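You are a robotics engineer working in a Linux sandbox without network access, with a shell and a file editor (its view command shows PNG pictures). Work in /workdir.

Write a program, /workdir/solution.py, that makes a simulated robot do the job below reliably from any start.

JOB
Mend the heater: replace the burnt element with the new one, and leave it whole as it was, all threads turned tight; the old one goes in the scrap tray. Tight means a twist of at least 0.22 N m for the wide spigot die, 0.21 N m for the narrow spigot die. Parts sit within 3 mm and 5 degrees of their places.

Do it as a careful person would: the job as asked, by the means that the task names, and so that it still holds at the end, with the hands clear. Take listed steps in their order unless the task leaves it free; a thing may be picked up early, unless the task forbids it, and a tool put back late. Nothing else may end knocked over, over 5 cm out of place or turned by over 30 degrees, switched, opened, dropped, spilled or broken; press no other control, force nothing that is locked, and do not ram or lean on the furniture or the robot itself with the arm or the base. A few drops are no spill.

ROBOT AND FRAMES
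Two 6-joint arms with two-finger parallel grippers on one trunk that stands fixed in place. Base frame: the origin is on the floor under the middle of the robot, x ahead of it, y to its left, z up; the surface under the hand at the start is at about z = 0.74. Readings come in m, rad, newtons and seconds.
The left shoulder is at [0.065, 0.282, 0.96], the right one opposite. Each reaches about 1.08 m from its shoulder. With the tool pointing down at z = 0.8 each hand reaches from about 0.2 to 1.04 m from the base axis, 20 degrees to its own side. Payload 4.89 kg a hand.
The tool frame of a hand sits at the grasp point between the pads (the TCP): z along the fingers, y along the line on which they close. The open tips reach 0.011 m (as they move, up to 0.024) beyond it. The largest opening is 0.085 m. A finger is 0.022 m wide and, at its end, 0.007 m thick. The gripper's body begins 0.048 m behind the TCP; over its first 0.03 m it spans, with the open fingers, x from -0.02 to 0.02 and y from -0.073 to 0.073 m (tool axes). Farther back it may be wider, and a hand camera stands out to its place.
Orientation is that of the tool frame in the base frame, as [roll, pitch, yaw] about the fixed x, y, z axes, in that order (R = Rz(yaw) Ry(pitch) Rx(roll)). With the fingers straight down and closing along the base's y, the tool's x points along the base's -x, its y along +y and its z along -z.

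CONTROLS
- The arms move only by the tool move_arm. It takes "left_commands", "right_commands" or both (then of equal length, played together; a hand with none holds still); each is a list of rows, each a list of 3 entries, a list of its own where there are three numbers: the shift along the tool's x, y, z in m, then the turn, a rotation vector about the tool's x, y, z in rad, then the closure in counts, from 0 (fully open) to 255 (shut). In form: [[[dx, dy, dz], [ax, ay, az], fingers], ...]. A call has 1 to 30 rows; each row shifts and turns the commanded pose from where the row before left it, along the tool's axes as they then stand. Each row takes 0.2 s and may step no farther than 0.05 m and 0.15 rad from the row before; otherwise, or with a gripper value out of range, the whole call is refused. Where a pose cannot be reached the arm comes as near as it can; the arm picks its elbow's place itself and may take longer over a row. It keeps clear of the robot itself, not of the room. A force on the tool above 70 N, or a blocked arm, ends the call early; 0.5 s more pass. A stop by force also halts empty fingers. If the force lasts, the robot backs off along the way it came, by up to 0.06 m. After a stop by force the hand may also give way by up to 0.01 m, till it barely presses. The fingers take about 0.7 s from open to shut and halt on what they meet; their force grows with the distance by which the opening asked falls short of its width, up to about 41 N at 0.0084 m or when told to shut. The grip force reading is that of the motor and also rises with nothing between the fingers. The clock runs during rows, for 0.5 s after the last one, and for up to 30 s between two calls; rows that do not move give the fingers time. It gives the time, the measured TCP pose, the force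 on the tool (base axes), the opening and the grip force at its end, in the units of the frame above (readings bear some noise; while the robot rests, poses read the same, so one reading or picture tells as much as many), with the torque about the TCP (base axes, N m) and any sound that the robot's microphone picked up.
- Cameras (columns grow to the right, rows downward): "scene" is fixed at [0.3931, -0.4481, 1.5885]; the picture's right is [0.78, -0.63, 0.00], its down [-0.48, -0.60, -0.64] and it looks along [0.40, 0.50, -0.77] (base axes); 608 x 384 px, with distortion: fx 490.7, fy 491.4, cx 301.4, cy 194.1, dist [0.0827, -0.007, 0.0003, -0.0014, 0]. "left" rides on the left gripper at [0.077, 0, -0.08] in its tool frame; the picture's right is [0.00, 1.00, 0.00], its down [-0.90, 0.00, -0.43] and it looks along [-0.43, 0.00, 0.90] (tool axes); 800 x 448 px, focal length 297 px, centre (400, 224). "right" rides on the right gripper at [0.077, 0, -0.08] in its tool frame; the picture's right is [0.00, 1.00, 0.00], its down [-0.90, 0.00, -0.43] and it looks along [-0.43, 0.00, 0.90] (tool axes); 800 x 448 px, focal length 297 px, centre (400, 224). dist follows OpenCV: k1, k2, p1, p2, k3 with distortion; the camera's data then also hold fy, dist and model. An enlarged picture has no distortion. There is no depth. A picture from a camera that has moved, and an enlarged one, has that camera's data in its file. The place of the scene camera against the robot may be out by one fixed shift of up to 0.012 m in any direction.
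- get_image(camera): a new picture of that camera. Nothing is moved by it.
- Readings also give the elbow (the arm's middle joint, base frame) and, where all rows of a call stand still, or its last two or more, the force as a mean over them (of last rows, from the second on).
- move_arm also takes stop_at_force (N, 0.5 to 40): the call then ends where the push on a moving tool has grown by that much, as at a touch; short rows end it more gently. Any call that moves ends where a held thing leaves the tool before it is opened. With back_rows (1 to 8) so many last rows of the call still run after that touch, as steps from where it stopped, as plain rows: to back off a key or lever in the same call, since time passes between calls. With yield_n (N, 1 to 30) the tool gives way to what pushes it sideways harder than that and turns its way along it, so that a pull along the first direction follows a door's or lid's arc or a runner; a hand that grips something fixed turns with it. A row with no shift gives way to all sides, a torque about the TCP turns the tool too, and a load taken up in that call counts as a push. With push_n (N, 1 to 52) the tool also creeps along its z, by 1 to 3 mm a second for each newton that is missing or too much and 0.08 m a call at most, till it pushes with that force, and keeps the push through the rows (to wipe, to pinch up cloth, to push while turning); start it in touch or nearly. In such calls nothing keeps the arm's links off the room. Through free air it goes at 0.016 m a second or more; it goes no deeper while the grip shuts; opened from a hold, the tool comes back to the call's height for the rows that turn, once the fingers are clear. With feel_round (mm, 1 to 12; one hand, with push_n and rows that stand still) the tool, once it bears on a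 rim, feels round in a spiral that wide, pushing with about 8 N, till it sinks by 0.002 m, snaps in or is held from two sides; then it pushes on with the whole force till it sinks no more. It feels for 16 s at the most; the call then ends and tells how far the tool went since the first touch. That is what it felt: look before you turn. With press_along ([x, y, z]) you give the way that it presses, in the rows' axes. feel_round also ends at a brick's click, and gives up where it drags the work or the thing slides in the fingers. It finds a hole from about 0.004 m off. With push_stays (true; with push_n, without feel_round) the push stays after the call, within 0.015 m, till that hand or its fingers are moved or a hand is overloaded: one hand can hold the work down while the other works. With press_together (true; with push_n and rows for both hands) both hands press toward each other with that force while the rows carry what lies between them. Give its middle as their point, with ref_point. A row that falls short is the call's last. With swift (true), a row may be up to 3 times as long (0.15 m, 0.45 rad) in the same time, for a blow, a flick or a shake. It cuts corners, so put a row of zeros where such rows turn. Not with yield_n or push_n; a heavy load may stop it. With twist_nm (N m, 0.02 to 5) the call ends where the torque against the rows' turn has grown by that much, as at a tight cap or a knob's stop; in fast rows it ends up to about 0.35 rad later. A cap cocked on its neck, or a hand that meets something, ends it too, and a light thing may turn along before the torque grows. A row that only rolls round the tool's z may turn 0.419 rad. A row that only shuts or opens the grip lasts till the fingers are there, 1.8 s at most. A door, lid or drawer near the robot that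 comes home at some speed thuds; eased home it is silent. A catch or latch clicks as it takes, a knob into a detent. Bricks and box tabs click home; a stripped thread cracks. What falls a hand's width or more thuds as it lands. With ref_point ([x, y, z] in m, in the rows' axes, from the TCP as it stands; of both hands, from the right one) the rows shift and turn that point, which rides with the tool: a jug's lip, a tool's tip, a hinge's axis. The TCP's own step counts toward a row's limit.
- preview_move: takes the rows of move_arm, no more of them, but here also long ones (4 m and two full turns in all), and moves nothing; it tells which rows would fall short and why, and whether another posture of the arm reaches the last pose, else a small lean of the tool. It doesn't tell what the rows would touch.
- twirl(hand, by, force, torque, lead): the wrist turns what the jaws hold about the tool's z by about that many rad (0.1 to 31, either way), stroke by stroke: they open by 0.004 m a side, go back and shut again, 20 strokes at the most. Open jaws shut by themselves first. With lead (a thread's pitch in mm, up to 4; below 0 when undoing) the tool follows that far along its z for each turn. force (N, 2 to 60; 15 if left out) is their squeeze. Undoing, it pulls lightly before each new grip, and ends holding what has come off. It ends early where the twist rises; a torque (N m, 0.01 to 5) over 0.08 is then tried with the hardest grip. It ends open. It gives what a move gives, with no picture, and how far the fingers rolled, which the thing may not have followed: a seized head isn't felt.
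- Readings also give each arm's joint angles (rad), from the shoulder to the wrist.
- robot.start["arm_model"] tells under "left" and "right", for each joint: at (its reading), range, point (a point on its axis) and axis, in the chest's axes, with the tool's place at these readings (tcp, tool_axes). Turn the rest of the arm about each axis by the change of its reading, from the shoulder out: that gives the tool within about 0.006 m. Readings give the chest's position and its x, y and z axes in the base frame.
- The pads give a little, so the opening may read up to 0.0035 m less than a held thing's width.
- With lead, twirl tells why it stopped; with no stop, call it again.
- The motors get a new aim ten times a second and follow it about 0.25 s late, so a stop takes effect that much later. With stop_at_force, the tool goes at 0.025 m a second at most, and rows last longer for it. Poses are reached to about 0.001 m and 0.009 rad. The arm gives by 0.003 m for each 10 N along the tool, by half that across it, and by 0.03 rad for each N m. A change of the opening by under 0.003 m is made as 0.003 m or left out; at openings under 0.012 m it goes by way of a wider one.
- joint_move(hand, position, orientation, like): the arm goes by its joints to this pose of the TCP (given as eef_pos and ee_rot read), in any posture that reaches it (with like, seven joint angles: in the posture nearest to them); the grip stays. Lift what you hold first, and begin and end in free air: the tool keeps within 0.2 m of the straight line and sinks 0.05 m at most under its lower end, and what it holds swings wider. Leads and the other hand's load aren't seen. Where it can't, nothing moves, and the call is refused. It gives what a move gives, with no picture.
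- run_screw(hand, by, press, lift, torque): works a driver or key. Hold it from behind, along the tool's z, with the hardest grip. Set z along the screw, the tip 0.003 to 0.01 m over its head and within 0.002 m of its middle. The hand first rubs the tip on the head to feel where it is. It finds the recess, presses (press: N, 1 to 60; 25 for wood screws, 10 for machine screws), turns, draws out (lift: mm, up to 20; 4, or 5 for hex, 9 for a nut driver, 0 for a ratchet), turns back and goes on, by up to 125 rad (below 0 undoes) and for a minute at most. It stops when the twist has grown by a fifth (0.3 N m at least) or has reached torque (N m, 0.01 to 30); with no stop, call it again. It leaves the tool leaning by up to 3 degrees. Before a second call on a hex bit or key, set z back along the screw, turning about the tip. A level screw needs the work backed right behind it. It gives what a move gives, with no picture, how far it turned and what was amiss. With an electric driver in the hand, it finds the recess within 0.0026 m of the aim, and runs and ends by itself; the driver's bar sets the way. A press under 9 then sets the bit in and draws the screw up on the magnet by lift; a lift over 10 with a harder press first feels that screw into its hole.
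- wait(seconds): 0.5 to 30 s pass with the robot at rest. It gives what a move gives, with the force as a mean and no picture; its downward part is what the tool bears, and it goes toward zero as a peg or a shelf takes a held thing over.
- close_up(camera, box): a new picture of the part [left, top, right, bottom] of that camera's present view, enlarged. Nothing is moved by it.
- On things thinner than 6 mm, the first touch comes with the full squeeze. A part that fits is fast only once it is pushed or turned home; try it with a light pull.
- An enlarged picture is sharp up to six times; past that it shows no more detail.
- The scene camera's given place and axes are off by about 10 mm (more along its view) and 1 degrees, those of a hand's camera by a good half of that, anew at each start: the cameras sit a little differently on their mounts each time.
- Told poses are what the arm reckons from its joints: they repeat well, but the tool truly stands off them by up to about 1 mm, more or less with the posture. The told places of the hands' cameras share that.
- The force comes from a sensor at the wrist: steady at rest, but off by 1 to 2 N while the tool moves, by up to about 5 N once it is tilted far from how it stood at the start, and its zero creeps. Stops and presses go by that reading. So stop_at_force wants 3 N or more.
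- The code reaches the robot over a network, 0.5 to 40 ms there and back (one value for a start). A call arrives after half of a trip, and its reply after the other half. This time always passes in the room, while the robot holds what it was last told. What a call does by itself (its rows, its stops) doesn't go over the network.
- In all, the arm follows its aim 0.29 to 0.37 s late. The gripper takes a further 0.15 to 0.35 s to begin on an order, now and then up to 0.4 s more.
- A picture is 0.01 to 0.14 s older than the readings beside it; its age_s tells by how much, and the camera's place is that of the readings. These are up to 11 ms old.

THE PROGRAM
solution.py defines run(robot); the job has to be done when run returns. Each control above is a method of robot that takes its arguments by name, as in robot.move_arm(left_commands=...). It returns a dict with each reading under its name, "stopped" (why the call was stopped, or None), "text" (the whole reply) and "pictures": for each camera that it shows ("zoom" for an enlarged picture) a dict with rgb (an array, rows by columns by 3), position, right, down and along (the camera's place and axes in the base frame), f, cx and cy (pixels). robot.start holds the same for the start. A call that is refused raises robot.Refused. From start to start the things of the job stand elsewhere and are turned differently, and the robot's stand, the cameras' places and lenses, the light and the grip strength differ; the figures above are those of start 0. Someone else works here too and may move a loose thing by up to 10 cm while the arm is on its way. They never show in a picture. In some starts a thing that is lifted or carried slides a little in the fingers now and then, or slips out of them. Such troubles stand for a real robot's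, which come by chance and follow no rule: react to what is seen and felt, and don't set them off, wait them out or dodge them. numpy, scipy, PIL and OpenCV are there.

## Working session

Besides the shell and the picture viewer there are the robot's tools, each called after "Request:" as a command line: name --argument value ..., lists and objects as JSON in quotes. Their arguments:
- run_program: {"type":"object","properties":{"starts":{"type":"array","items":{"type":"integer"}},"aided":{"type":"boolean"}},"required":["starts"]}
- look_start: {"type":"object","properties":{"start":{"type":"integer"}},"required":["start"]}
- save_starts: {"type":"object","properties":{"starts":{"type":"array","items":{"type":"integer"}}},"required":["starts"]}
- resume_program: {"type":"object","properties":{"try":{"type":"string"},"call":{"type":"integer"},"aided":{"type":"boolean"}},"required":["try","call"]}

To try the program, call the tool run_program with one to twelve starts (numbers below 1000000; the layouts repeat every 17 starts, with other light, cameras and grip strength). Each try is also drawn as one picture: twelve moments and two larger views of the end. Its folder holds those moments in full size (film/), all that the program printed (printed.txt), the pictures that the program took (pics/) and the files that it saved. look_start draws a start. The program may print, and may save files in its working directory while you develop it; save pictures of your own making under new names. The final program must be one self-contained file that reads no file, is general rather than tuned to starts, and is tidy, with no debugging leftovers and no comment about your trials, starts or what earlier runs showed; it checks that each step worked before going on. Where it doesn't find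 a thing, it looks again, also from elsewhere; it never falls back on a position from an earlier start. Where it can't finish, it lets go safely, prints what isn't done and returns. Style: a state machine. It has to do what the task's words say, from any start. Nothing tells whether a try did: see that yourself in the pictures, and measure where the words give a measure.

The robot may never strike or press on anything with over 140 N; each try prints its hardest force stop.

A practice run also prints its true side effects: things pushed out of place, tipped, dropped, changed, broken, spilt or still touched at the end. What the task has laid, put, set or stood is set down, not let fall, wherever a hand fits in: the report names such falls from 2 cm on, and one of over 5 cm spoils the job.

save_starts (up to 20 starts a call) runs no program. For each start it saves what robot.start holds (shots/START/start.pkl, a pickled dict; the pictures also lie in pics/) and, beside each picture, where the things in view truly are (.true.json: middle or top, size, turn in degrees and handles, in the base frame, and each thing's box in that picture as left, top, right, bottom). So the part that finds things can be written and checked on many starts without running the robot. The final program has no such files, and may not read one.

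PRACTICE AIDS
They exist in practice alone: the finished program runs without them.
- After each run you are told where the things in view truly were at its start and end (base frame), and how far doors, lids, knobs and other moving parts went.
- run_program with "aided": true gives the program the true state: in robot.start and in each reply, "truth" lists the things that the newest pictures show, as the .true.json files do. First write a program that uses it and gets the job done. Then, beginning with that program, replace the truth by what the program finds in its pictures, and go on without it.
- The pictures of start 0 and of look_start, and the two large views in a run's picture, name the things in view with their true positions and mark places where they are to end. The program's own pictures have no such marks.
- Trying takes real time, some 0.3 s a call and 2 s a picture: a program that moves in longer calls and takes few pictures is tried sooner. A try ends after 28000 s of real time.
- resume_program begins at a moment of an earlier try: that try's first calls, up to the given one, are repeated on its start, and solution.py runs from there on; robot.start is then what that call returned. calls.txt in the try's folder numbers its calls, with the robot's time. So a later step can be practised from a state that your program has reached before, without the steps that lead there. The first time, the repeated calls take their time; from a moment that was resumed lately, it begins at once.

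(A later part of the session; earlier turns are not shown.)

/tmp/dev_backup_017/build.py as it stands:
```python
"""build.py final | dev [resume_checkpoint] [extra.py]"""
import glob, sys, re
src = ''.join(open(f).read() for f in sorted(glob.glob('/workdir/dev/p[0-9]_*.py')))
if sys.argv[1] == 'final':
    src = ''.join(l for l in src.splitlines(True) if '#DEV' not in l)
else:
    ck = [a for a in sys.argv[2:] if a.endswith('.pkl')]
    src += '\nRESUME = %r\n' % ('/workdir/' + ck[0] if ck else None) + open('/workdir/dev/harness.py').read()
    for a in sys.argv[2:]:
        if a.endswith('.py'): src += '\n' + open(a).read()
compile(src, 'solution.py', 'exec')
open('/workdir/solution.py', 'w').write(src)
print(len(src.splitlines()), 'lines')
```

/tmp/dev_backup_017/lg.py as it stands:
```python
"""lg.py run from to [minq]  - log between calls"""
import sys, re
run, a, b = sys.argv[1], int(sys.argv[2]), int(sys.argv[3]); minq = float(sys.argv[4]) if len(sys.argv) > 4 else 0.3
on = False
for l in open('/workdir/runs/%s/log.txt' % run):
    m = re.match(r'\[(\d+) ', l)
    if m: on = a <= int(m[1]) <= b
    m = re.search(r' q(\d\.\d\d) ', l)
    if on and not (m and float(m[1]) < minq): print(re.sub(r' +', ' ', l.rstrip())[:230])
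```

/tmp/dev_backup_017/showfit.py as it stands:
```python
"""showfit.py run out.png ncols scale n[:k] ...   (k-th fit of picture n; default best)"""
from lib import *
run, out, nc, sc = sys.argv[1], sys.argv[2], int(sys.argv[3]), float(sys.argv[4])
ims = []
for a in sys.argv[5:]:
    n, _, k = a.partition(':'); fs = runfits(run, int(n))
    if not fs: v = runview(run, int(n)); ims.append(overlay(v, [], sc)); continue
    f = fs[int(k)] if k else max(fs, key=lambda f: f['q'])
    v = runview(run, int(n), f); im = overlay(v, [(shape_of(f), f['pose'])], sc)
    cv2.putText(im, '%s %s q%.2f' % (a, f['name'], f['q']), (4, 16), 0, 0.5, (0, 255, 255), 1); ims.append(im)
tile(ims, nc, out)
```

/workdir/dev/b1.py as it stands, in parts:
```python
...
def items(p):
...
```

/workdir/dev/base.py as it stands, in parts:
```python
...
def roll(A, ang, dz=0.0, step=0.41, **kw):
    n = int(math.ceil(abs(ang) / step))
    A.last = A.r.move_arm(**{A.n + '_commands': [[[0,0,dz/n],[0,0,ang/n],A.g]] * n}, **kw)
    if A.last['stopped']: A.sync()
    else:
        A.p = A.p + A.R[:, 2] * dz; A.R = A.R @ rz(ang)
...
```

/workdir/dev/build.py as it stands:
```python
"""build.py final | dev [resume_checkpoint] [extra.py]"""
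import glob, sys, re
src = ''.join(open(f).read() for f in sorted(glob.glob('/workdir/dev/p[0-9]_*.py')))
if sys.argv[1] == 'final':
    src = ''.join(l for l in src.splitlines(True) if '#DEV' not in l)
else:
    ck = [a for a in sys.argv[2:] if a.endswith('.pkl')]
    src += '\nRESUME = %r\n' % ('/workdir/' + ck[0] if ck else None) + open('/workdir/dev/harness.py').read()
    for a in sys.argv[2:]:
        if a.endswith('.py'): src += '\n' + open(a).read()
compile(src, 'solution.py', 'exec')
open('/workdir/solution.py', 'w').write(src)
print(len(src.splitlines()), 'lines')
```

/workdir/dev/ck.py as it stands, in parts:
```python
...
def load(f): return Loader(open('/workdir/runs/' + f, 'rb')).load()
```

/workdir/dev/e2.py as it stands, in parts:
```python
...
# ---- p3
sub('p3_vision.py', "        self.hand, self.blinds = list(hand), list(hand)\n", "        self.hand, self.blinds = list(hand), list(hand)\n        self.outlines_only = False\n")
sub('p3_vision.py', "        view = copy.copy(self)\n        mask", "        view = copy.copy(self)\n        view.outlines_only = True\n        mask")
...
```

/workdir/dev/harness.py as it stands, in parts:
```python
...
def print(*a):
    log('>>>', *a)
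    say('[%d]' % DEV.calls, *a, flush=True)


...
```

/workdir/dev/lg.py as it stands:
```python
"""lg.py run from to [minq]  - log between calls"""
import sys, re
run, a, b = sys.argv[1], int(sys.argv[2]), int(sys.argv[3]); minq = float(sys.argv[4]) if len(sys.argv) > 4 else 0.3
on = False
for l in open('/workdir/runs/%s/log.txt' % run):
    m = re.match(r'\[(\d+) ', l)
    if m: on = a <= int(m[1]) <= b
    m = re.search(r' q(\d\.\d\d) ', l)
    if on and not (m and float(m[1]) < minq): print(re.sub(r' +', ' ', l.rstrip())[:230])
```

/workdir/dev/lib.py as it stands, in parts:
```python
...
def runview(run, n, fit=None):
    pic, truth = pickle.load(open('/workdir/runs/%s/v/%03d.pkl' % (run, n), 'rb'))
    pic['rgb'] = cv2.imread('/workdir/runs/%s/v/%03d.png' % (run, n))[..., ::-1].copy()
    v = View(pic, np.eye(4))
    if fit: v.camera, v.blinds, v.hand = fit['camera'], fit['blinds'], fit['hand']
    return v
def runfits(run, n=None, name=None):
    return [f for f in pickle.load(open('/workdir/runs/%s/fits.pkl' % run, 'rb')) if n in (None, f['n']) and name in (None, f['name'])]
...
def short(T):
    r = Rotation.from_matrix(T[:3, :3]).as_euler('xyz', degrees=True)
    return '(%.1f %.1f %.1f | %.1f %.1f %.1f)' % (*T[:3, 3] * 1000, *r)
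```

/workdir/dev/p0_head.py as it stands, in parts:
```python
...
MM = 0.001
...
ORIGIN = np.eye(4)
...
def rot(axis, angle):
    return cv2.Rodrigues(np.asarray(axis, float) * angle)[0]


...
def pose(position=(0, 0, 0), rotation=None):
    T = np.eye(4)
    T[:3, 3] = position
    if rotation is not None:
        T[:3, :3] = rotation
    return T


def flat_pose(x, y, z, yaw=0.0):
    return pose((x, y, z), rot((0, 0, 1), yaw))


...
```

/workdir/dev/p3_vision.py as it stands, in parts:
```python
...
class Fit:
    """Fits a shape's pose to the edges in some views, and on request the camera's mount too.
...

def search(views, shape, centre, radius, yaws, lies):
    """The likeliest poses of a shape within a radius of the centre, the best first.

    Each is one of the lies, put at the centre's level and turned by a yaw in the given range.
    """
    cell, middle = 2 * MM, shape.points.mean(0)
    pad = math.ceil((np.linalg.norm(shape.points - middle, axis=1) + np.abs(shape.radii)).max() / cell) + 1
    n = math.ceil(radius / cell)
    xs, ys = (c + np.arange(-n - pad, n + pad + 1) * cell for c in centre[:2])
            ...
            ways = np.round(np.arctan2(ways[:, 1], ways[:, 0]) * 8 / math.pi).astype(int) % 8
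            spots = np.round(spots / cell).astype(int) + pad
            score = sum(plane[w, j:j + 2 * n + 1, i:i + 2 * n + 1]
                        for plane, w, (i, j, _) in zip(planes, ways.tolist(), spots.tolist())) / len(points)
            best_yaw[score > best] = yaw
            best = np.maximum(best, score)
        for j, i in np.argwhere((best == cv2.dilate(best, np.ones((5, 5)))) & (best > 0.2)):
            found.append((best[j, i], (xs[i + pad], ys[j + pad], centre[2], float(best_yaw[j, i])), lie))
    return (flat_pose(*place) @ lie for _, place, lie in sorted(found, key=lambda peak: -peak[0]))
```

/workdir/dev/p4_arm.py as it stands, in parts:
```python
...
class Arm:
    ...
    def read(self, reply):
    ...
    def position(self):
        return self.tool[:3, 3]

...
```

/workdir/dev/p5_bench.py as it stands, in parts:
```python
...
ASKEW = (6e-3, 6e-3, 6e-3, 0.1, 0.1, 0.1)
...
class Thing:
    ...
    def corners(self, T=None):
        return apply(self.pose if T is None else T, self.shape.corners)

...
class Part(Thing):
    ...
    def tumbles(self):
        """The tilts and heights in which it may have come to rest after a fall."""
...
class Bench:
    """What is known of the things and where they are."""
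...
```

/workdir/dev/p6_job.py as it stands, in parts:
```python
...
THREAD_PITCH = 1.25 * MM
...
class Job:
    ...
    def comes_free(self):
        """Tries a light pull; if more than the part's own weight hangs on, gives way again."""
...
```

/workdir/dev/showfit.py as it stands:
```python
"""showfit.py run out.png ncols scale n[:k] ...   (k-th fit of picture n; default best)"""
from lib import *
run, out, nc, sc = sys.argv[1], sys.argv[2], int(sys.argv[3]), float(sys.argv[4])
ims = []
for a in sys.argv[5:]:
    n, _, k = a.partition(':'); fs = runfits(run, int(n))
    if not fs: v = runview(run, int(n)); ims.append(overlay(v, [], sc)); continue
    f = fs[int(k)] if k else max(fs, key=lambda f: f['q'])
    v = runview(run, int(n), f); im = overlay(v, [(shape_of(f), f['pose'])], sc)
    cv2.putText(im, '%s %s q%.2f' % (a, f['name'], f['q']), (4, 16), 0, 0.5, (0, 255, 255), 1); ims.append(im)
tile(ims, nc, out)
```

```bash
cd /workdir; python3 dev/lg.py 036_start408 425 470 0.36 | cut -c1-200 | head -70
```

```text
[426 t716 r1119] PLAN heat shield HEATER right
[426 t716 r1119] AIM heat shield HEATER right
 fit p84,85 heat shield LEVEL q0.88 s0.99 (680.4 -35.5 749.5 | 0.0 0.0 90.7) d=[-0.2 0. -0. 0.2 0.2 0.1] col=[194 217 224]
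[431 t722 r1124] TAKE heat shield HEATER right
 fit p86 heat shield BETWEEN_PADS q0.87 s1.00 (680.4 -35.6 749.3 | 0.0 -0.0 90.7) d=[-0.2 -0. -0.1 0.1 -0.4 -0.1] col=[145 164 169]
 fit p87 heat shield BETWEEN_PADS q0.80 s0.90 (680.7 -35.8 749.4 | 0.0 -0.0 90.6) d=[-0.3 -0.3 -0.1 0.2 -0.4 -0.4] col=[119 134 137]
[442 t734 r1137] LIFT heat shield HEATER right
 free? 1.6
 fit p88 heat shield IN_GRIP q0.78 s0.90 (680.5 -35.9 784.2 | 0.0 -0.0 90.6) d=[ 0.1 0.1 0. 0.1 -0.5 -0.4] col=[124 135 138]
 fit p88 heat shield SLID q0.78 s0.90 (680.5 -35.9 784.2 | 0.0 -0.1 90.6) d=[ 0.1 0.1 -0. 0.2 -1.8 -0.3] col=[124 135 138]
[445 t737 r1143] SEAT heat shield HEATER right
 !! call 446 stopped in row 10 (right hand): the held thing left the tool; the commanded pose is now the measured one
>>> SEAT: the right hand was stopped on its way
[446 t740 r1148] RECOVER heat shield HEATER right
[448 t743 r1150] FIND_FALLEN heat shield HEATER right
 fit p96 heat shield ASKEW q0.43 s1.00 (931.1 -293.2 775.9 | -6.3 79.4 -6.4) d=[ -0.6 2.1 3.7 0.6 -184. -20.5] col=[108 110 104]
 fit p100 heat shield LEVEL q-0.00 s0.18 (884.5 159.1 775.3 | -73.5 90.0 46.5) d=[ 0. 0.7 -0. 0.3 -0. -0. ] col=[130 131 130]
 fit p107 heat shield ASKEW q0.43 s1.00 (652.8 -292.5 774.8 | 29.6 87.6 -150.4) d=[ 0.6 -2.1 -1.6 -0.8 -35.9 20.4] col=[109 110 105]
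 fit p112 heat shield LEVEL q0.38 s1.00 (651.3 343.4 775.3 | -179.9 90.0 0.2) d=[ 0. 1.9 -1.4 -1.7 0.8 -0. ] col=[168 178 178]
 fit p112 heat shield ASKEW q0.40 s1.00 (651.3 343.8 774.9 | -154.6 89.5 25.5) d=[ 0.5 1.5 -1.4 -1.5 8.7 -4.1] col=[165 176 176]
 fit p113 heat shield ASKEW q0.49 s1.00 (657.0 385.5 776.7 | 0.8 79.7 90.9) d=[ -1.3 -3. 5.2 -76.8 -179. 9.3] col=[81 99 92]
 fit p113 heat shield LEVEL q0.49 s1.00 (651.6 374.5 775.3 | -4.9 90.0 175.1) d=[ 0. 2.8 -1.7 -1. -0.2 -0. ] col=[150 157 158]
 fit p113 heat shield ASKEW q0.50 s1.00 (651.6 375.1 775.1 | -87.5 88.7 92.6) d=[ 0.3 2.3 -1.7 -1.1 -1. -22.9] col=[154 161 162]
 fit p117 heat shield ASKEW q0.38 s0.93 (985.0 -60.2 778.2 | -7.1 86.6 91.9) d=[ -2.9 -2.2 2.4 -81.4 -59.5 -4.9] col=[170 162 147]
>>> FIND_FALLEN: the heat shield is not to be found
```

```bash
cd /workdir; python3 dev/lg.py 036_start408 446 470 0.0 | cut -c1-170 | grep -v "p9[2-9]\|p1[0-9][0-9]" | head -70; cd dev; python3 showfit.py 036_start408 /tmp/o.png 2 1 89 90 91
```

```text
[446 t740 r1148] RECOVER heat shield HEATER right
[448 t743 r1150] FIND_FALLEN heat shield HEATER right
 fit p89 heat shield LEVEL q0.15 s0.75 (1021.0 -102.6 775.4 | -92.8 90.0 86.3) d=[-0. 3. -0.1 16.5 0. -0. ] col=[217 210 193]
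 fit p89 heat shield ASKEW q0.13 s0.77 (1020.8 -101.7 775.0 | -68.6 87.9 111.7) d=[ 0.4 2.1 0.2 -6. -13.2 -33.4] col=[216 209 193]
 fit p89 heat shield LEVEL q0.06 s1.00 (886.8 -241.4 775.3 | -98.1 90.0 -97.8) d=[ 0. 0.1 -0.3 -5.1 0. -0. ] col=[135 137 133]
 fit p89 heat shield ASKEW q0.06 s1.00 (886.9 -241.6 775.2 | -121.1 89.8 -121.0) d=[ 0.2 -0.1 -0.2 -2.3 1.6 -2.7] col=[135 137 133]
 fit p89 heat shield LEVEL q0.01 s0.62 (888.0 -136.9 775.3 | 174.8 90.0 -98.9) d=[ 0. 0.8 1.5 -9.2 0. 0. ] col=[137 138 136]
 fit p89 heat shield ASKEW q0.00 s0.57 (888.8 -138.0 775.5 | -114.5 89.9 -28.9) d=[-0.1 -0.2 0.4 2.4 0.9 -2. ] col=[138 139 136]
 fit p89 heat shield LEVEL q0.00 s0.56 (898.9 57.8 775.4 | 37.6 90.0 130.5) d=[-0.1 -3.4 -0. 24.1 -0. 0. ] col=[156 157 155]
 fit p89 heat shield ASKEW q0.00 s0.56 (897.2 57.1 776.9 | 25.7 88.8 119.0) d=[ -1.6 -1.7 -0.6 16.5 -19. 8.9] col=[156 157 155]
 fit p89 heat shield LEVEL q0.19 s0.71 (1010.8 92.9 775.4 | 32.7 90.0 -167.1) d=[-0. -0.2 -0.6 45.8 -0. 0. ] col=[191 188 176]
 fit p89 heat shield ASKEW q0.19 s0.72 (1009.9 92.2 775.1 | 46.0 88.3 -153.7) d=[ 0.2 0.7 -0. 44.8 -20.5 20.3] col=[191 188 176]
 fit p89 heat shield LEVEL q0.00 s0.95 (887.1 -87.5 775.4 | -140.9 90.0 -139.4) d=[ -0. 0. 2. -26. 0. -0.] col=[137 138 135]
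 fit p89 heat shield ASKEW q0.00 s0.95 (886.5 -87.2 776.0 | -139.4 88.7 -138.5) d=[ -0.7 0.4 1.4 -15.1 16.7 -14.6] col=[137 138 135]
 fit p89 heat shield LEVEL q0.00 s0.93 (886.5 48.8 775.4 | 133.4 90.0 133.5) d=[-0. -1.7 1.4 -2. 0. 0. ] col=[148 149 147]
 fit p89 heat shield ASKEW q0.00 s0.93 (886.3 48.9 775.6 | 146.5 89.0 147.0) d=[-0.2 -1.6 1.1 -8.2 14.6 9.6] col=[148 149 148]
 fit p90 heat shield LEVEL q0.18 s0.73 (1022.7 -105.5 775.4 | 59.4 90.0 -122.8) d=[-0. 2. 0.2 38.6 -0. 0. ] col=[228 219 202]
 fit p90 heat shield ASKEW q0.19 s0.85 (1020.3 -106.6 773.4 | 20.7 83.6 -162.6) d=[ 2. 3. 2.7 57.6 -105.3 36.3] col=[228 219 202]
 fit p90 heat shield LEVEL q0.21 s1.00 (710.8 130.5 775.3 | 45.8 90.0 58.4) d=[ 0. -1.2 2.6 78.5 -0. 0. ] col=[132 133 131]
 fit p90 heat shield ASKEW q0.23 s1.00 (708.6 131.6 774.8 | -138.0 86.1 -117.7) d=[ 0.6 0.5 0.8 -55. 49.6 -47.3] col=[117 118 116]
 fit p90 heat shield LEVEL q0.16 s0.62 (1024.2 -67.2 775.4 | -32.9 90.0 145.0) d=[-0. -2.3 -1.3 35.9 -0. -0. ] col=[232 224 208]
 fit p90 heat shield ASKEW q0.25 s0.67 (1022.8 -65.3 776.1 | -66.0 85.1 113.6) d=[ -0.8 -4.2 0.1 5.7 -34.3 -77.6] col=[232 225 207]
 fit p90 heat shield LEVEL q0.00 s0.58 (910.7 57.7 775.4 | 145.5 90.0 -43.0) d=[-0. -0. 0. 0.3 0. 0. ] col=[161 163 160]
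 fit p90 heat shield ASKEW q0.00 s0.58 (910.7 57.7 775.4 | 135.9 90.0 -52.6) d=[-0. -0. 0.1 0.1 0.1 0.1] col=[161 163 160]
 fit p90 heat shield LEVEL q0.11 s0.88 (681.2 -72.9 775.4 | -110.9 90.0 69.3) d=[-0. 1.4 1.8 -4.1 0. -0. ] col=[142 143 138]
 fit p90 heat shield ASKEW q0.10 s0.90 (681.6 -72.5 775.8 | -113.2 87.8 65.9) d=[ -0.5 1. 1.3 14.7 15.2 -34.6] col=[143 144 139]
 fit p90 heat shield LEVEL q0.05 s0.64 (1023.8 -89.0 775.4 | 63.1 90.0 -122.1) d=[ -0. 0.5 -1.2 -58.8 -0. 0. ] col=[232 223 207]
 fit p90 heat shield ASKEW q0.05 s0.68 (1023.3 -89.7 775.9 | 65.8 88.2 -119.1) d=[ -0.6 1.2 -0.8 -64.8 -12.2 29.7] col=[232 223 207]
 fit p90 heat shield LEVEL q0.18 s0.96 (977.0 -65.2 775.4 | 26.8 90.0 128.3) d=[ -0. -1.6 1.1 -125. -0. 0. ] col=[201 193 178]
 fit p90 heat shield ASKEW q0.35 s0.99 (972.8 -63.6 778.1 | -33.2 82.5 68.3) d=[ -2.8 2.4 3. -126.6 -114. -64.7] col=[182 174 158]
 fit p91 heat shield LEVEL q0.00 s0.93 (898.9 -59.6 775.4 | -132.9 90.0 -130.8) d=[ -0. -0. 1.8 -38. 0. -0. ] col=[133 134 132]
 fit p91 heat shield ASKEW q0.00 s0.92 (897.9 -59.2 775.6 | -166.0 89.5 -165.9) d=[-0.2 0.4 0.8 -1.7 9.3 -2.3] col=[133 134 131]
 fit p91 heat shield LEVEL q0.06 s0.56 (1023.1 -103.1 775.4 | 71.9 90.0 -113.8) d=[ -0. 0.7 -0.5 -50.6 -0. 0. ] col=[207 198 184]
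 fit p91 heat shield ASKEW q0.07 s0.63 (1021.5 -103.8 775.2 | 32.5 87.9 -154.5) d=[ 0.1 1.6 1. -28.5 -31.1 20.5] col=[207 200 183]
 fit p91 heat shield LEVEL q0.09 s0.61 (1024.7 -66.9 775.4 | -69.8 90.0 106.0) d=[-0. -0.7 -1.7 73. -0. -0. ] col=[213 204 189]
 fit p91 heat shield ASKEW q0.12 s0.64 (1023.6 -66.3 776.3 | -78.6 89.4 97.8) d=[ -0.9 -1.2 -0.6 61.4 -1.7 -10.1] col=[213 205 189]
 fit p91 heat shield LEVEL q0.07 s1.00 (898.9 -226.7 775.3 | 169.1 90.0 169.2) d=[ 0. 0.9 -0.2 -2.4 0. 0. ] col=[131 132 128]
 fit p91 heat shield ASKEW q0.07 s1.00 (899.2 -227.4 774.9 | 175.7 89.5 175.9) d=[ 0.5 0.1 0. -2.5 7.9 0.6] col=[131 132 127]
 fit p91 heat shield LEVEL q0.01 s0.69 (979.9 -97.4 775.4 | 179.6 90.0 179.4) d=[-0. 0.2 2.8 2.2 0. 0. ] col=[207 199 184]
 fit p91 heat shield ASKEW q0.02 s0.72 (979.1 -96.7 775.6 | 144.7 88.5 143.9) d=[-0.3 0.8 2. 13.4 21.8 15.7] col=[207 199 183]
 fit p91 heat shield LEVEL q0.03 s0.64 (1023.3 -88.4 775.3 | 84.0 90.0 -101.1) d=[ 0. -2. -0.2 -60.8 -0. 0. ] col=[211 203 186]
 fit p91 heat shield ASKEW q0.02 s0.65 (1023.6 -87.9 774.6 | 78.9 87.3 -108.8) d=[ 0.7 -2.6 -0.5 -16. -8.6 45.8] col=[209 202 186]
 fit p91 heat shield LEVEL q0.13 s0.64 (1022.0 0.6 775.4 | -45.4 90.0 113.8) d=[-0. -0.3 -1.9 63.8 -0. -0. ] col=[215 207 192]
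 fit p91 heat shield ASKEW q0.10 s0.68 (1021.2 1.5 775.6 | -45.3 88.5 115.3) d=[ -0.3 -0.9 -0.9 39.5 -17.4 -18.4] col=[214 207 191]
 fit p89,90,91 heat shield ASKEW q0.19 s0.26 (779.8 16.9 780.5 | -138.5 72.0 134.6) d=[ 3.6 3.9 1.1 15.4 56.6 50.3] col=None
 fit p89,90,91 heat shield LEVEL q0.07 s0.24 (783.6 11.8 775.4 | 170.8 90.0 88.8) d=[ -0. 0.6 1.6 -80.3 0. 0. ] col=None
 fit p89,90,91 heat shield ASKEW q0.12 s0.24 (781.0 11.3 776.5 | 29.4 88.6 -58.4) d=[ -1.2 -2. 2. 21.7 -21.6 11.9] col=None
 fit p89,90,91 heat shield ASKEW q0.13 s0.23 (781.0 11.4 776.5 | -27.9 -88.2 120.3) d=[ 1.1 2. 1.8 -17.8 28.3 14.7] col=None
 fit p89,90,91 heat shield ASKEW q0.07 s0.22 (783.0 11.4 769.3 | 57.5 -73.0 30.2) d=[ -0.4 -3.7 -2.6 -35.6 -34.5 -3.4] col=None
 fit p89,90,91 heat shield ASKEW q0.10 s0.22 (785.9 11.2 763.8 | -79.1 -86.6 167.9) d=[-1.6 2.8 4.2 23.6 10.5 58. ] col=None
 fit p89,90,91 heat shield LEVEL q0.03 s0.20 (785.2 11.1 765.3 | 61.3 90.0 -29.8) d=[ 0. -3.5 4.4 -26.4 -0. 0. ] col=None
 fit p89,90,91 heat shield ASKEW q0.11 s0.22 (786.0 11.1 762.8 | 91.3 86.9 -0.1) d=[ 2.6 -2.7 4.4 -19.3 1.8 53.9] col=None
 fit p89,90,91 heat shield ASKEW q0.09 s0.19 (790.3 19.9 775.6 | 116.4 70.1 25.8) d=[ -0.7 -2.9 -2.7 -77.4 -9.9 43.7] col=None
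 fit p89,90,91 heat shield ASKEW q0.17 s0.26 (788.4 11.0 772.8 | -43.3 -70.1 137.0) d=[ 2.2 1.2 0.1 -47.9 81.9 -28.9] col=None
 fit p89,90,91 heat shield ASKEW q0.12 s0.34 (778.2 8.9 774.4 | 68.2 -75.1 26.2) d=[ -5.2 -4.7 -2.8 -36.1 -99.3 6.8] col=None
 fit p89,90,91 heat shield ASKEW q0.11 s0.21 (781.0 16.0 774.9 | -121.0 72.7 146.8) d=[ -0.4 -0.5 1.2 -34.1 51.2 35.9] col=None
 fit p89,90,91 heat shield ASKEW q0.28 s0.44 (780.4 11.2 779.6 | 60.4 -89.4 33.5) d=[ -5.7 -2.9 0.4 -65.5 5.3 -10. ] col=None
 fit p89,90,91 heat shield ASKEW q0.22 s0.40 (779.0 12.1 779.6 | -69.9 88.9 -152.3) d=[ 5.8 1.6 -0.7 1.7 -6.4 -17.4] col=None
 fit p89,90,91 heat shield ASKEW q0.05 s0.22 (780.5 -21.8 769.4 | 64.0 74.2 154.2) d=[ 1.7 -1.4 2. 3.7 63.7 -5.6] col=None
 fit p89,90,91 heat shield ASKEW q0.06 s0.81 (774.4 24.6 780.8 | -47.6 70.2 135.4) d=[ 0.8 -0.5 2.1 16.7 -44.9 -3.2] col=[93 85 77]
 fit p89,90,91 heat shield LEVEL q0.06 s0.18 (782.6 15.7 775.4 | 140.6 90.0 -43.8) d=[ -0. 3.1 -0. -13.9 0. 0. ] col=None
 fit p89,90,91 heat shield ASKEW q0.18 s0.32 (782.7 16.0 776.3 | 177.2 77.8 -7.5) d=[ -0.9 2.8 -0.1 -8.8 212.6 9.5] col=[155 156 155]
 fit p89,90,91 heat shield ASKEW q0.18 s0.29 (783.2 16.5 774.1 | -173.4 -77.8 168.6) d=[ -1.2 -2.2 -0.6 5.9 -211.4 23.9] col=None
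 fit p89,90,91 heat shield ASKEW q0.09 s0.31 (783.4 -31.0 779.6 | -123.8 -68.3 37.1) d=[ 4.4 -1.1 0.3 6.2 -26.8 59.1] col=None
 fit p89,90,91 heat shield ASKEW q0.27 s0.35 (787.5 8.2 777.8 | -58.1 -74.6 147.2) d=[ -2.6 1.7 -1.7 -17.2 -38.5 -28.2] col=None
 fit p89,90,91 heat shield ASKEW q0.14 s0.34 (779.0 28.3 767.3 | -65.3 76.1 114.0) d=[ 4.1 -1.6 -0.9 -56.3 70.5 40.7] col=[91 81 79]
 fit p89,90,91 heat shield ASKEW q0.17 s0.34 (783.5 6.3 769.9 | -142.0 -74.1 137.3) d=[ -5.5 -3. 4. -76.1 -18.9 -69.1] col=None
 fit p89,90,91 heat shield ASKEW q0.09 s0.28 (783.3 20.4 784.6 | -119.6 74.7 59.0) d=[ 9.8 2.4 3.3 41. -43.1 28. ] col=None
 fit p89,90,91 heat shield ASKEW q0.23 s0.20 (785.7 3.8 785.2 | -131.7 -70.4 127.3) d=[ -0.2 -0.1 -1.2 64.1 -60.2 -13.9] col=None
 fit p89,90,91 heat shield ASKEW q0.09 s0.16 (790.2 24.7 777.9 | 55.3 74.4 60.2) d=[ 4. 2.3 0.4 100.3 5.5 -48.1] col=None
```

View /tmp/o.png

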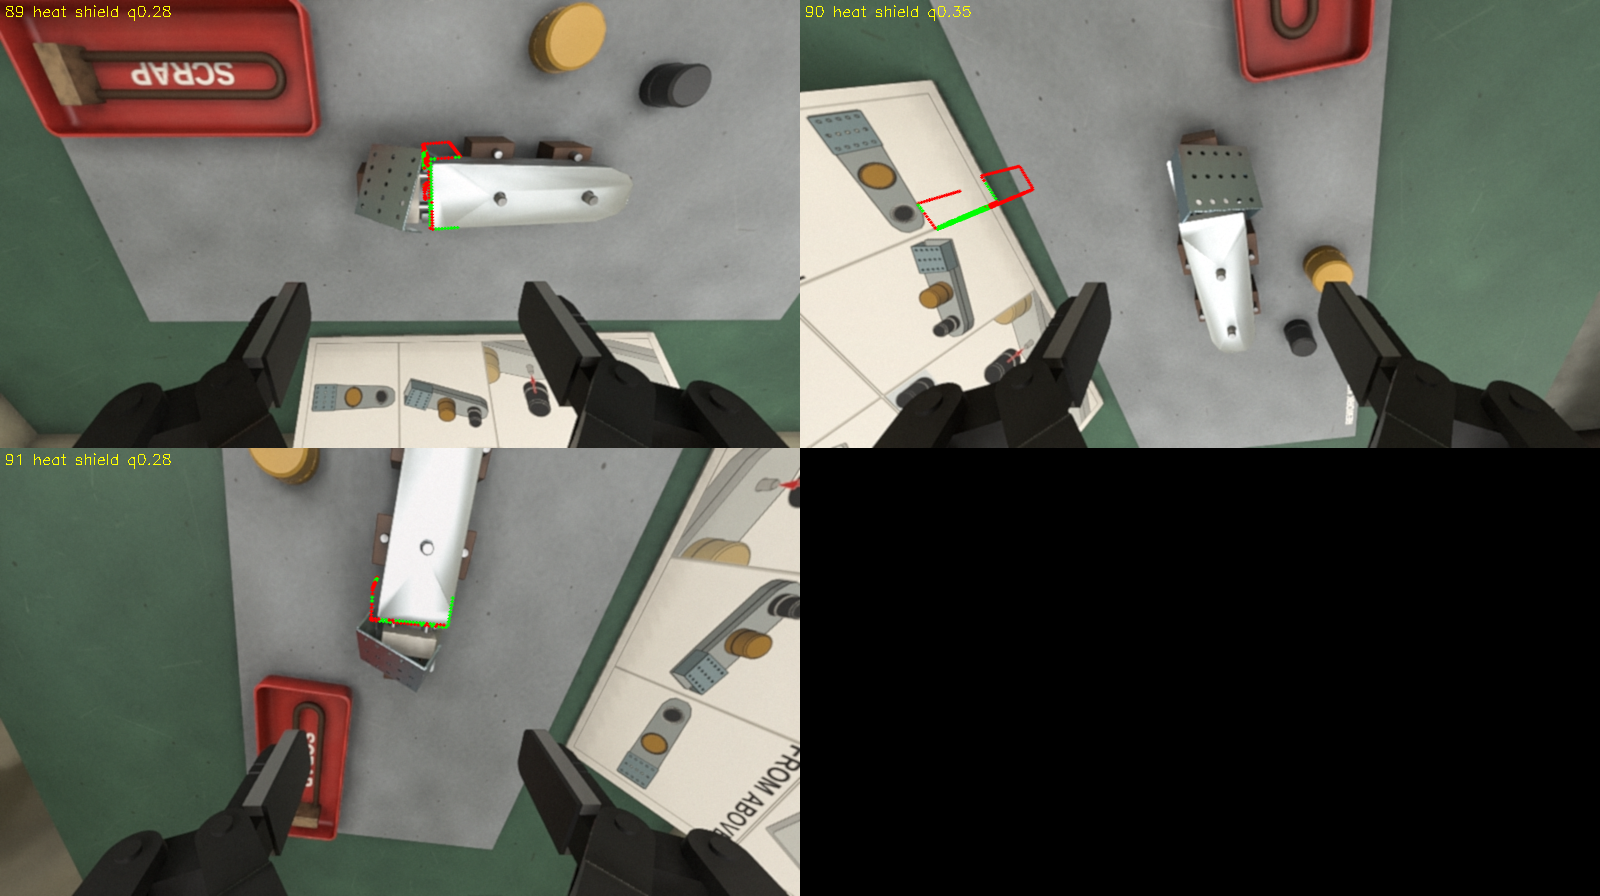

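```bash
cd /workdir/dev; cat t10.py; cat ck.py; grep -n "def shield_shape" -A22 p2_parts.py; grep -n "def clearance" -B1 -A28 p1_shape.py; grep -h "truth perf" ../runs/036_start408/log.txt | tail -2; ls ../runs/*/ck/*FIND_FALLEN* | wc -l
```

```text
from ck import *
import time
def why_place(b, arm, part, place, g):
    tool = place @ g.tool
    if tool[2, 2] > -0.42: return 'steep'
    before, hand = tool @ pose(-Z * g.backing), arm.body(g.opening).points
    pts = np.vstack([apply(tool, hand), apply(before, hand), apply(tool, arm.body(g.width).points)])
    leaflet = b.leaflet.shape.solids_at(b.leaflet.pose)
    if clearance(pts, b.floor()) < .5 * MM: return 'floor'
    if clearance(apply(g.tool, hand), part.shape.solids) < .5 * MM: return 'self'
    if clearance(pts, b.solids(but=[part])) < .5 * MM: return 'solids'
    if clearance(pts, leaflet) < .012: return 'leaflet'
    if arm.joints_for(tool) is None: return 'ik'
    if not arm.reaches(tool, b.floor() + leaflet): return 'wrist low'
    return 'ok' if b.can_work(arm, part, place, g) else 'reach2'
if __name__ == '__main__':
  for f in sys.argv[1:]:
    job, *_ = load(f); b = job.bench; p = job.part
    print(f, short(p.pose), p.pose[:3, 2])
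    places = list(b.free_spots(p, p.lies()[0]))
    for g in p.grasps:
        if (places[0] @ g.tool)[2, 2] > -.42 or (p.pose @ g.tool)[2, 2] > -.42: continue
        for arm in job.arms:
            w = why_place(b, arm, p, p.pose, g)
            print('  ', g.lean, g.yaw, round(g.cost), arm.side, w, dict(collections.Counter(why_place(b, arm, p, T, g) for T in places[::3])) if w == 'ok' else '')
from lib import *
import types, enum
class R:  # stand-in robot
    class Refused(Exception): pass
class Loader(pickle.Unpickler):
    def persistent_load(self, p): return R if p[0] == 'robot' else eval(p[1])
def load(f): return Loader(open('/workdir/runs/' + f, 'rb')).load()
35:def shield_shape():
36-    s = Shape()
37-    length, width, height = 25.85, 27.8, 22.5
38-    s.rim(box(-length, length, -width, width), height)
39-    for y in (-width, width):
40-        s.line((-length, y, 0), (length, y, 0))
41-    for x in (-length, length):
42-        s.line((x, -26, 21), (x, 26, 21))
43-        for y in (-width, width):
44-            s.line((x, y, 0), (x, y, 22))
45-    for x, y, z in itertools.product((-19, 0, 19), range(-20, 21, 10), (21, height)):
46-        s.arc(x, y, z, 1.9)
47-    s.prism(box(-length, length, -width, width), 21, height)
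48-    s.prism(box(-length, length, -width, -26.6), 0, 22)
49-    s.prism(box(-length, length, 26.6, width), 0, 22)
50-    return s
51-
52-
53-def element_shape():
54-    s = Shape()
55-    block, bend = box(-7.9, 7.9, -19.8, 19.8), 140
56-    s.rim(block, 21.8, step=1.3)
57-    s.rim(block, 0.2)
109-
110:def clearance(points, solids):
111-    """About how far the nearest of the points stays outside the solids."""
112-    if not solids:
113-        return 1.0
114-    planes = np.vstack(solids)
115-    firsts = np.cumsum([0] + [len(s) for s in solids[:-1]])
116-    return np.maximum.reduceat(planes[:, :3] @ points.T - planes[:, 3:], firsts).min()
117-
118-
119-def box(x0, x1, y0, y1):
120-    return [(x0, y0), (x1, y0), (x1, y1), (x0, y1)]
121-
122-
123-def mirrored(half):
124-    """The anticlockwise outline whose left half, from tail to nose, is given."""
125-    return [(x, -y) for x, y in half] + half[::-1]
20
```

```bash
cd /workdir/dev; sed -n 1,35p harness.py; sed -n 58,140p harness.py; ls ../runs/*/ck/*FIND_FALLEN*
```

```text
# ================================================================ DEV harness
import os, pickle, sys, time, types, io, traceback
np.set_printoptions(precision=4, suppress=True, linewidth=200)
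DEV = types.SimpleNamespace(calls=0, t=0.0, pics=0, t0=time.time(), truth=None, fits=[], view=None, robot=None)
SPREADS = {v: k for k, v in list(globals().items()) if isinstance(v, tuple) and len(v) == 6 and k.isupper()}


LOG = open('log.txt', 'a')
say = print


def log(*a):
    say(*a, file=LOG, flush=True)


def print(*a):
    log('>>>', *a)
    say('[%d]' % DEV.calls, *a, flush=True)


def extra(text):
    return ' | '.join(l for l in text.split('\n') if not l.startswith(('left_', 'right_', 'chest', 'time')) and 'joints allow' not in l)[:260]


def note(tag, *a):
    log('     ', tag, *[extra(x) if isinstance(x, str) else round(float(x), 4) if isinstance(x, float) else x for x in a])


def short(T):
    r = Rotation.from_matrix(T[:3, :3]).as_euler('xyz', degrees=True)
    return '(%.1f %.1f %.1f | %.1f %.1f %.1f)' % (*T[:3, 3] * 1000, *r)



class Loader(pickle.Unpickler):
    def persistent_load(self, p):
        return DEV.robot if p[0] == 'robot' else eval(p[1])


def note_state(job, state):
    log('[%d t%.0f r%.0f] %s %s %s %s' % (DEV.calls, DEV.t, time.time() - DEV.t0, state.name, job.part and job.part.name, job.goal and job.goal.name, job.arm.side))
    try:
        os.makedirs('ck', exist_ok=True)
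        with open('ck/%d_%s.pkl' % (DEV.calls, state.name), 'wb') as f:
            Saver(f).dump((job, state, DEV.calls, DEV.pics))
    except Exception as e:
        log('checkpoint failed', e)
    if sum(job.troubles.values()) >= 16 or max(job.troubles.values(), default=0) >= 5: raise SystemExit('too many troubles')
    if 'on_state' in globals(): on_state(job, state)


class Spy:
    def __init__(self, robot):
        self.inner, self.start, self.Refused = robot, robot.start, robot.Refused

    def __getattr__(self, name):
        def call(**kw):
            r = getattr(self.inner, name)(**kw)
            DEV.calls += 1
            DEV.t = r.get('time_s', DEV.t)
            if name not in ('get_image', 'close_up') and (r.get('stopped') or 'heard' in r['text']):
                if 'heard' in r['text'] or not ('stop_at_force' in kw or 'twist_nm' in kw): log('      !! call', DEV.calls, extra(r['text']))
            for p in (r.get('pictures') or {}).values():
                DEV.pics += 1
                p['n'] = DEV.pics
                os.makedirs('v', exist_ok=True)
                cv2.imwrite('v/%03d.png' % DEV.pics, p['rgb'][..., ::-1])
                pickle.dump(({k: v for k, v in p.items() if k != 'rgb'}, r.get('truth')), open('v/%03d.pkl' % DEV.pics, 'wb'))
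                if r.get('truth'):
                    things = r['truth']['things'] if isinstance(r['truth'], dict) else r['truth']
                    seen = DEV.truth = DEV.truth or {}
                    for t in things:
                        now = (t.get('centre'), t['yaw'], t.get('tilt'))
                        if 'centre' in t and seen.get(t['name']) != now: log('      truth', t['name'], *now, t.get('foot_top_z'))
                        seen[t['name']] = now
            return r
        return call


def run(robot):
    DEV.robot = Spy(robot)
    try:
        if RESUME:
            job, state, DEV.calls, DEV.pics = Loader(open(RESUME, 'rb')).load()
            if 'on_resume' in globals(): state = on_resume(job, state) or state
            job.run(state)
        else:
            Job(DEV.robot).run()
    except SystemExit as e:
        log('exit', e)
    except Exception:
        print(traceback.format_exc())
    finally:
        pickle.dump(DEV.fits, open('fits.pkl', 'wb'))
        print('done: calls', DEV.calls, 'sim', DEV.t, 'real %.0f' % (time.time() - DEV.t0))
../runs/033_start112/ck/214_FIND_FALLEN.pkl
../runs/033_start113/ck/471_FIND_FALLEN.pkl
../runs/033_start116/ck/230_FIND_FALLEN.pkl
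../runs/033_start123/ck/507_FIND_FALLEN.pkl
../runs/034_start127/ck/433_FIND_FALLEN.pkl
../runs/034_start131/ck/284_FIND_FALLEN.pkl
../runs/034_start182/ck/178_FIND_FALLEN.pkl
../runs/035_start302/ck/279_FIND_FALLEN.pkl
../runs/035_start302/ck/320_FIND_FALLEN.pkl
../runs/035_start302/ck/749_FIND_FALLEN.pkl
../runs/035_start304/ck/684_FIND_FALLEN.pkl
../runs/035_start306/ck/250_FIND_FALLEN.pkl
../runs/036_start400/ck/250_FIND_FALLEN.pkl
../runs/036_start400/ck/357_FIND_FALLEN.pkl
../runs/036_start402/ck/112_FIND_FALLEN.pkl
../runs/036_start404/ck/244_FIND_FALLEN.pkl
../runs/036_start405/ck/227_FIND_FALLEN.pkl
../runs/036_start405/ck/360_FIND_FALLEN.pkl
../runs/036_start408/ck/324_FIND_FALLEN.pkl
../runs/036_start408/ck/448_FIND_FALLEN.pkl
```

```bash
cd /workdir/dev; cat > cases.py <<'E'
"""collects hunts (wide views + the pose found afterwards) into /tmp/cases.pkl"""
from lib import *
import re
names = ['wide die', 'narrow die', 'heat shield', 'flat plate', 'burnt element', 'new element']
out = []
for d in sorted(glob.glob('/workdir/runs/*/fits.pkl')):
    r = d.split('/')[-2]
    if int(r[:3]) < 17: continue
    try: fs = runfits(r)
    except Exception as e: continue
    wide = {}
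    def is_wide(n):
        if n not in wide: wide[n] = n is not None and os.path.exists('/workdir/runs/%s/v/%03d.pkl' % (r, n)) and abs(pickle.load(open('/workdir/runs/%s/v/%03d.pkl' % (r, n), 'rb'))[0]['f'] - 297) < 25
        return wide[n]
    open_ = {}
    for f in fs:
        if f['name'] not in names or f['n'] is None: continue
        if is_wide(f['n']) and f['camera'][2, 3] > 0.98:
            if f['n'] > 19: open_.setdefault(f['name'], {}).setdefault(f['n'], f)
        elif f['name'] in open_ and f['q'] > 0.55:
            vs = open_.pop(f['name']); best = max((g for g in fs if g['n'] == f['n'] and g['name'] == f['name']), key=lambda g: g['q'])
            out.append(dict(run=r, name=f['name'], views=list(vs.values())[:3], total=len(vs), pose=best['pose']))
            print(len(out) - 1, r, f['name'], list(vs)[:3], len(vs), short(best['pose']), '%.2f' % best['q'])
    for k, vs in open_.items():
        out.append(dict(run=r, name=k, views=list(vs.values())[:3], total=len(vs), pose=None)); print(len(out) - 1, r, k, list(vs)[:3], len(vs), 'NOT FOUND')
pickle.dump(out, open('/tmp/cases.pkl', 'wb'))
E
python3 cases.py 2>/dev/null | awk '{print}' | cut -c1-120 | grep -v "new element \[2[0-9]"
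```

```text
0 017_start1 wide die [27] 1 (579.2 85.7 749.1 | -0.2 0.2 166.2) 0.71
1 017_start1 heat shield [32, 33, 34] 3 (615.6 -40.3 770.0 | -179.7 0.2 90.2) 0.84
2 017_start11 narrow die [22, 23, 24] 3 (732.9 58.7 812.1 | 13.8 26.7 138.0) 0.86
3 017_start11 narrow die [32, 35] 2 (651.7 45.9 750.6 | -0.0 -0.0 18.0) 0.73
4 017_start11 heat shield [45] 1 (624.4 -76.2 749.4 | -0.0 -0.0 90.3) 0.81
5 017_start11 burnt element [57] 1 (659.9 -320.3 752.6 | -0.6 -0.3 92.0) 0.76
7 017_start14 wide die [33, 34, 35] 3 (687.1 175.5 771.7 | -179.8 87.1 147.6) 0.70
8 017_start7 flat plate [37, 38, 39] 3 (684.2 40.8 793.5 | 0.7 -0.1 90.8) 0.73
9 017_start7 flat plate [44, 45, 46] 3 (621.3 183.7 779.2 | -8.1 17.5 89.4) 0.94
10 017_start7 flat plate [52] 1 (576.0 260.0 749.2 | -0.0 -0.0 76.1) 0.88
11 017_start7 flat plate [79] 1 (623.1 54.8 749.3 | -0.0 -0.0 87.0) 0.90
12 018_start105 new element [55] 1 (815.7 -185.2 751.3 | 0.0 0.4 -112.5) 0.62
13 018_start111 new element [53] 1 (935.7 -159.2 750.1 | -0.5 0.2 174.2) 0.67
14 019_start205 narrow die [22, 23, 26] 3 (678.3 113.9 811.0 | -24.0 9.4 58.6) 0.82
15 019_start205 burnt element [56] 1 (643.5 -37.2 772.2 | 0.1 0.4 169.6) 0.89
16 019_start207 heat shield [32] 1 (605.8 -6.9 772.7 | -179.8 -0.2 57.7) 0.81
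17 019_start207 heat shield [37, 38] 2 (606.0 -6.7 772.1 | 179.2 -0.1 57.5) 0.87
18 019_start207 heat shield [43, 44] 2 (605.9 -6.9 772.7 | 179.4 0.1 57.6) 0.87
19 019_start207 heat shield [49, 50] 2 (606.9 -6.1 771.6 | -178.9 0.8 58.0) 0.85
20 019_start207 heat shield [58] 1 (605.7 -6.6 772.7 | -180.0 -1.0 58.1) 0.73
21 019_start211 heat shield [32, 35, 36] 3 (684.7 -27.7 787.6 | 0.3 0.2 91.3) 0.84
22 019_start211 heat shield [43] 1 (575.9 -2.5 772.5 | -179.8 -0.0 109.6) 0.75
23 019_start211 heat shield [48] 1 (575.8 -2.3 772.5 | -179.7 0.0 109.6) 0.77
24 019_start211 heat shield [53] 1 (575.7 -2.3 772.8 | -179.6 -0.0 109.6) 0.77
25 019_start211 heat shield [58] 1 (576.2 -2.1 773.2 | -179.6 0.3 109.8) 0.71
26 019_start211 heat shield [63] 1 (576.3 -2.1 772.6 | -179.8 0.4 109.7) 0.71
27 025_start300 new element [55] 1 (792.7 -219.0 752.5 | 0.3 -15.6 116.4) 0.81
28 025_start310 narrow die [22] 1 (674.3 175.0 750.3 | -0.0 0.0 36.0) 0.69
29 025_start310 heat shield [32] 1 (670.8 -32.1 749.4 | 0.0 0.0 92.5) 0.85
30 025_start310 flat plate [72] 1 (635.1 248.9 750.2 | -0.0 -0.0 89.7) 0.85
31 033_start112 heat shield [32, 33] 2 (697.2 -32.6 771.8 | 180.0 0.0 95.5) 0.89
32 033_start113 wide die [84] 1 (618.5 114.9 750.2 | 0.0 -0.0 55.4) 0.77
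33 033_start113 wide die [92] 1 (618.4 115.3 750.0 | -0.0 -0.0 166.2) 0.76
35 033_start116 heat shield [38] 1 (690.0 -141.1 750.4 | -0.0 -0.0 89.4) 0.79
36 033_start120 new element [60, 63, 66] 3 (682.9 -32.1 784.8 | 1.0 -1.8 90.1) 0.88
37 033_start123 narrow die [90] 1 (675.0 173.8 750.4 | 0.1 -0.1 144.0) 0.72
38 034_start125 new element [59, 60, 61] 3 (685.2 -29.5 786.9 | 0.4 -0.2 89.4) 0.78
39 034_start126 new element [59, 60, 61] 3 (684.9 -28.4 785.8 | -0.0 -1.7 90.3) 0.85
40 034_start127 wide die [81] 1 (679.8 86.1 750.2 | -0.2 -0.0 166.2) 0.65
41 034_start129 new element [53] 1 (950.9 -305.8 751.7 | -0.6 3.2 -6.8) 0.64
42 034_start131 burnt element [46, 47, 48] 3 (883.2 -56.2 787.0 | -0.6 -2.4 88.5) 0.82
43 034_start182 wide die [28] 1 (736.7 67.0 749.7 | -0.0 -0.0 166.2) 0.81
44 034_start216 new element [60, 61, 62] 3 (885.6 -28.5 788.1 | -2.9 -0.8 89.9) 0.71
45 035_start302 burnt element [44, 45, 46] 3 (687.6 -155.2 787.3 | -0.1 -2.6 91.6) 0.85
46 035_start302 burnt element [58] 1 (683.0 -207.7 770.3 | -90.0 1.8 116.9) 0.69
47 035_start302 burnt element [67] 1 (682.5 -207.9 770.8 | -90.4 2.0 116.8) 0.69
48 035_start302 burnt element [78] 1 (696.4 133.5 750.0 | 0.0 0.0 -52.9) 0.78
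49 035_start302 new element [169] 1 (736.7 -199.6 749.6 | -0.0 0.0 89.4) 0.75
51 035_start304 new element [53] 1 (785.3 -223.7 749.7 | 0.0 0.0 -111.9) 0.74
52 035_start304 new element [143, 144, 145] 3 (633.0 -84.9 785.9 | -0.2 -3.2 90.0) 0.85
53 035_start305 new element [124] 1 (743.9 -306.2 770.8 | -179.3 0.4 85.6) 0.57
54 035_start305 new element [141] 1 (742.8 -306.5 774.2 | 179.8 -0.4 86.2) 0.56
55 035_start305 new element [153, 162] 2 NOT FOUND
56 035_start306 flat plate [37, 38, 39] 3 (784.2 39.2 794.2 | 0.3 0.0 90.9) 0.71
57 035_start306 new element [78] 1 (867.5 -69.0 750.3 | -0.0 0.0 90.1) 0.76
58 036_start400 flat plate [38, 39, 40] 3 (784.9 41.1 794.0 | 0.3 0.1 90.6) 0.72
59 036_start400 new element [67] 1 (931.2 -227.4 750.0 | -0.0 0.0 164.8) 0.65
60 036_start402 narrow die [21, 22, 23] 3 (734.4 56.6 809.3 | -0.1 0.0 54.0) 0.66
61 036_start404 flat plate [38] 1 (578.7 173.6 750.2 | -0.0 -0.0 91.6) 0.84
63 036_start405 heat shield [38] 1 (688.6 -132.8 749.6 | -0.0 -0.0 91.7) 0.82
64 036_start405 flat plate [69] 1 (839.1 86.5 750.8 | -0.2 -0.3 91.3) 0.75
65 036_start405 wide die [94] 1 (674.5 286.1 750.9 | -0.0 -0.0 166.2) 0.65
66 036_start408 new element [55] 1 (825.7 -188.1 748.6 | 0.6 -0.0 -82.3) 0.67
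67 036_start408 new element [62] 1 (817.6 -132.7 749.0 | 0.0 0.0 -82.4) 0.69
68 036_start408 heat shield [89, 90, 91] 120 NOT FOUND
69 036_start409 heat shield [71] 1 (619.7 21.5 749.9 | -0.0 -0.0 90.7) 0.86
70 036_start410 new element [53] 1 (811.6 -285.6 748.8 | -4.0 3.6 -51.4) 0.73
```

```bash
cd /workdir/dev; cat > rank.py <<'E'
from lib import *
from scipy.spatial import cKDTree
import time
C = pickle.load(open('/tmp/cases.pkl', 'rb')); b = Bench([]); parts = {p.name: p for p in b.parts}
def get(i):
    c = C[i]; p = parts[c['name']]; p.last_pose = ORIGIN
    vs = [runview(c['run'], f['n'], f) for f in c['views']]
    if i == 68:
        fits = [Fit(p.shape, pose((0.777, -0.036, 0.802), rot(Z, math.radians(94)) @ rot(X, a)) @ pose(-Z * 0.011), vs, ASKEW, 5 * MM) for a in (-0.5, -0.3, 0.3, 0.5)]
        c['pose'] = max(fits, key=lambda f: f.quality).pose
    return c, p, vs
if __name__ == '__main__':
  for i in map(int, sys.argv[1:]):
    c, p, vs = get(i); t0 = time.time()
    centre = np.r_[p.corners(c['pose']).mean(0)[:2] + (0.02, -0.02), 0.75]
    found = []
    src = open('p3_vision.py').read(); src = src[src.index('def search'):].replace('return (flat_pose(*place) @ lie for _, place, lie', 'return ((_, flat_pose(*place) @ lie) for _, place, lie')
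    exec(src)
    found = list(itertools.islice(search(vs, p.shape, centre, 0.1, p.yaws, p.tumbles()), 30000))
    pickle.dump((found, c['pose']), open('/tmp/found%d.pkl' % i, 'wb'))
    print(i, c['run'], p.name, short(c['pose']), len(found), '%.0fs' % (time.time() - t0), flush=True)
E
(python3 rank.py 68 1 2 7 8 9 38 > /tmp/r1.txt 2>&1 &); python3 rank.py 39 42 44 45 52 56 58 60 2>&1; sleep 20; cat /tmp/r1.txt
```

```text
39 034_start126 new element (684.9 -28.4 785.8 | -0.0 -1.7 90.3) 30000 301s
Still running in the background as job /tmp/bash_jobs.1000/48a770d9bbc5 (pid 8715).
```

```bash
cd /workdir; cat > dev/exp_die.py <<'E'
def on_resume(job, state):
    arm = job.arm
    def show(tag): print(tag, 'z %.1f' % (arm.position[2] * 1000), 'wrist %.2f' % arm.wrist, 'F', arm.force, 'twist %.2f' % job.twist, 'gap', arm.gap)
    show('start')
    print('free', job.comes_free()); show('after pull')
    if arm.position[2] < job.part.pose[2, 3] + 0.05:
        for k in range(4):
            arm.roll(0.3, THREAD_PITCH); show('in')
        for k in range(8):
            arm.roll(-0.3, THREAD_PITCH); show('out')
        print('free', job.comes_free()); show('after pull')
    raise SystemExit('over')
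E
python3 dev/build.py dev runs/036_start402/ck/135_UNSCREW.pkl /workdir/dev/exp_die.py; python3 dev/lg.py 036_start402 70 108 | grep -v fit
```

```text
2267 lines
[71 t145 r312] UNSCREW narrow die MAT left
 stroke 1.0643 -0.02
 stroke 5.9123 -0.03
 stroke 5.9113 -0.03
 stroke 5.9053 0.0
 stroke 5.9143 -0.02
 stroke 5.9073 0.01
 free? 0.6
[108 t209 r403] LIFT narrow die MAT left
 free? 0.9
 !! call 110 stopped in row 2 (left hand): the held thing left the tool; the commanded pose is now the measured one
>>> LIFT: the narrow die has slipped out of the fingers
```

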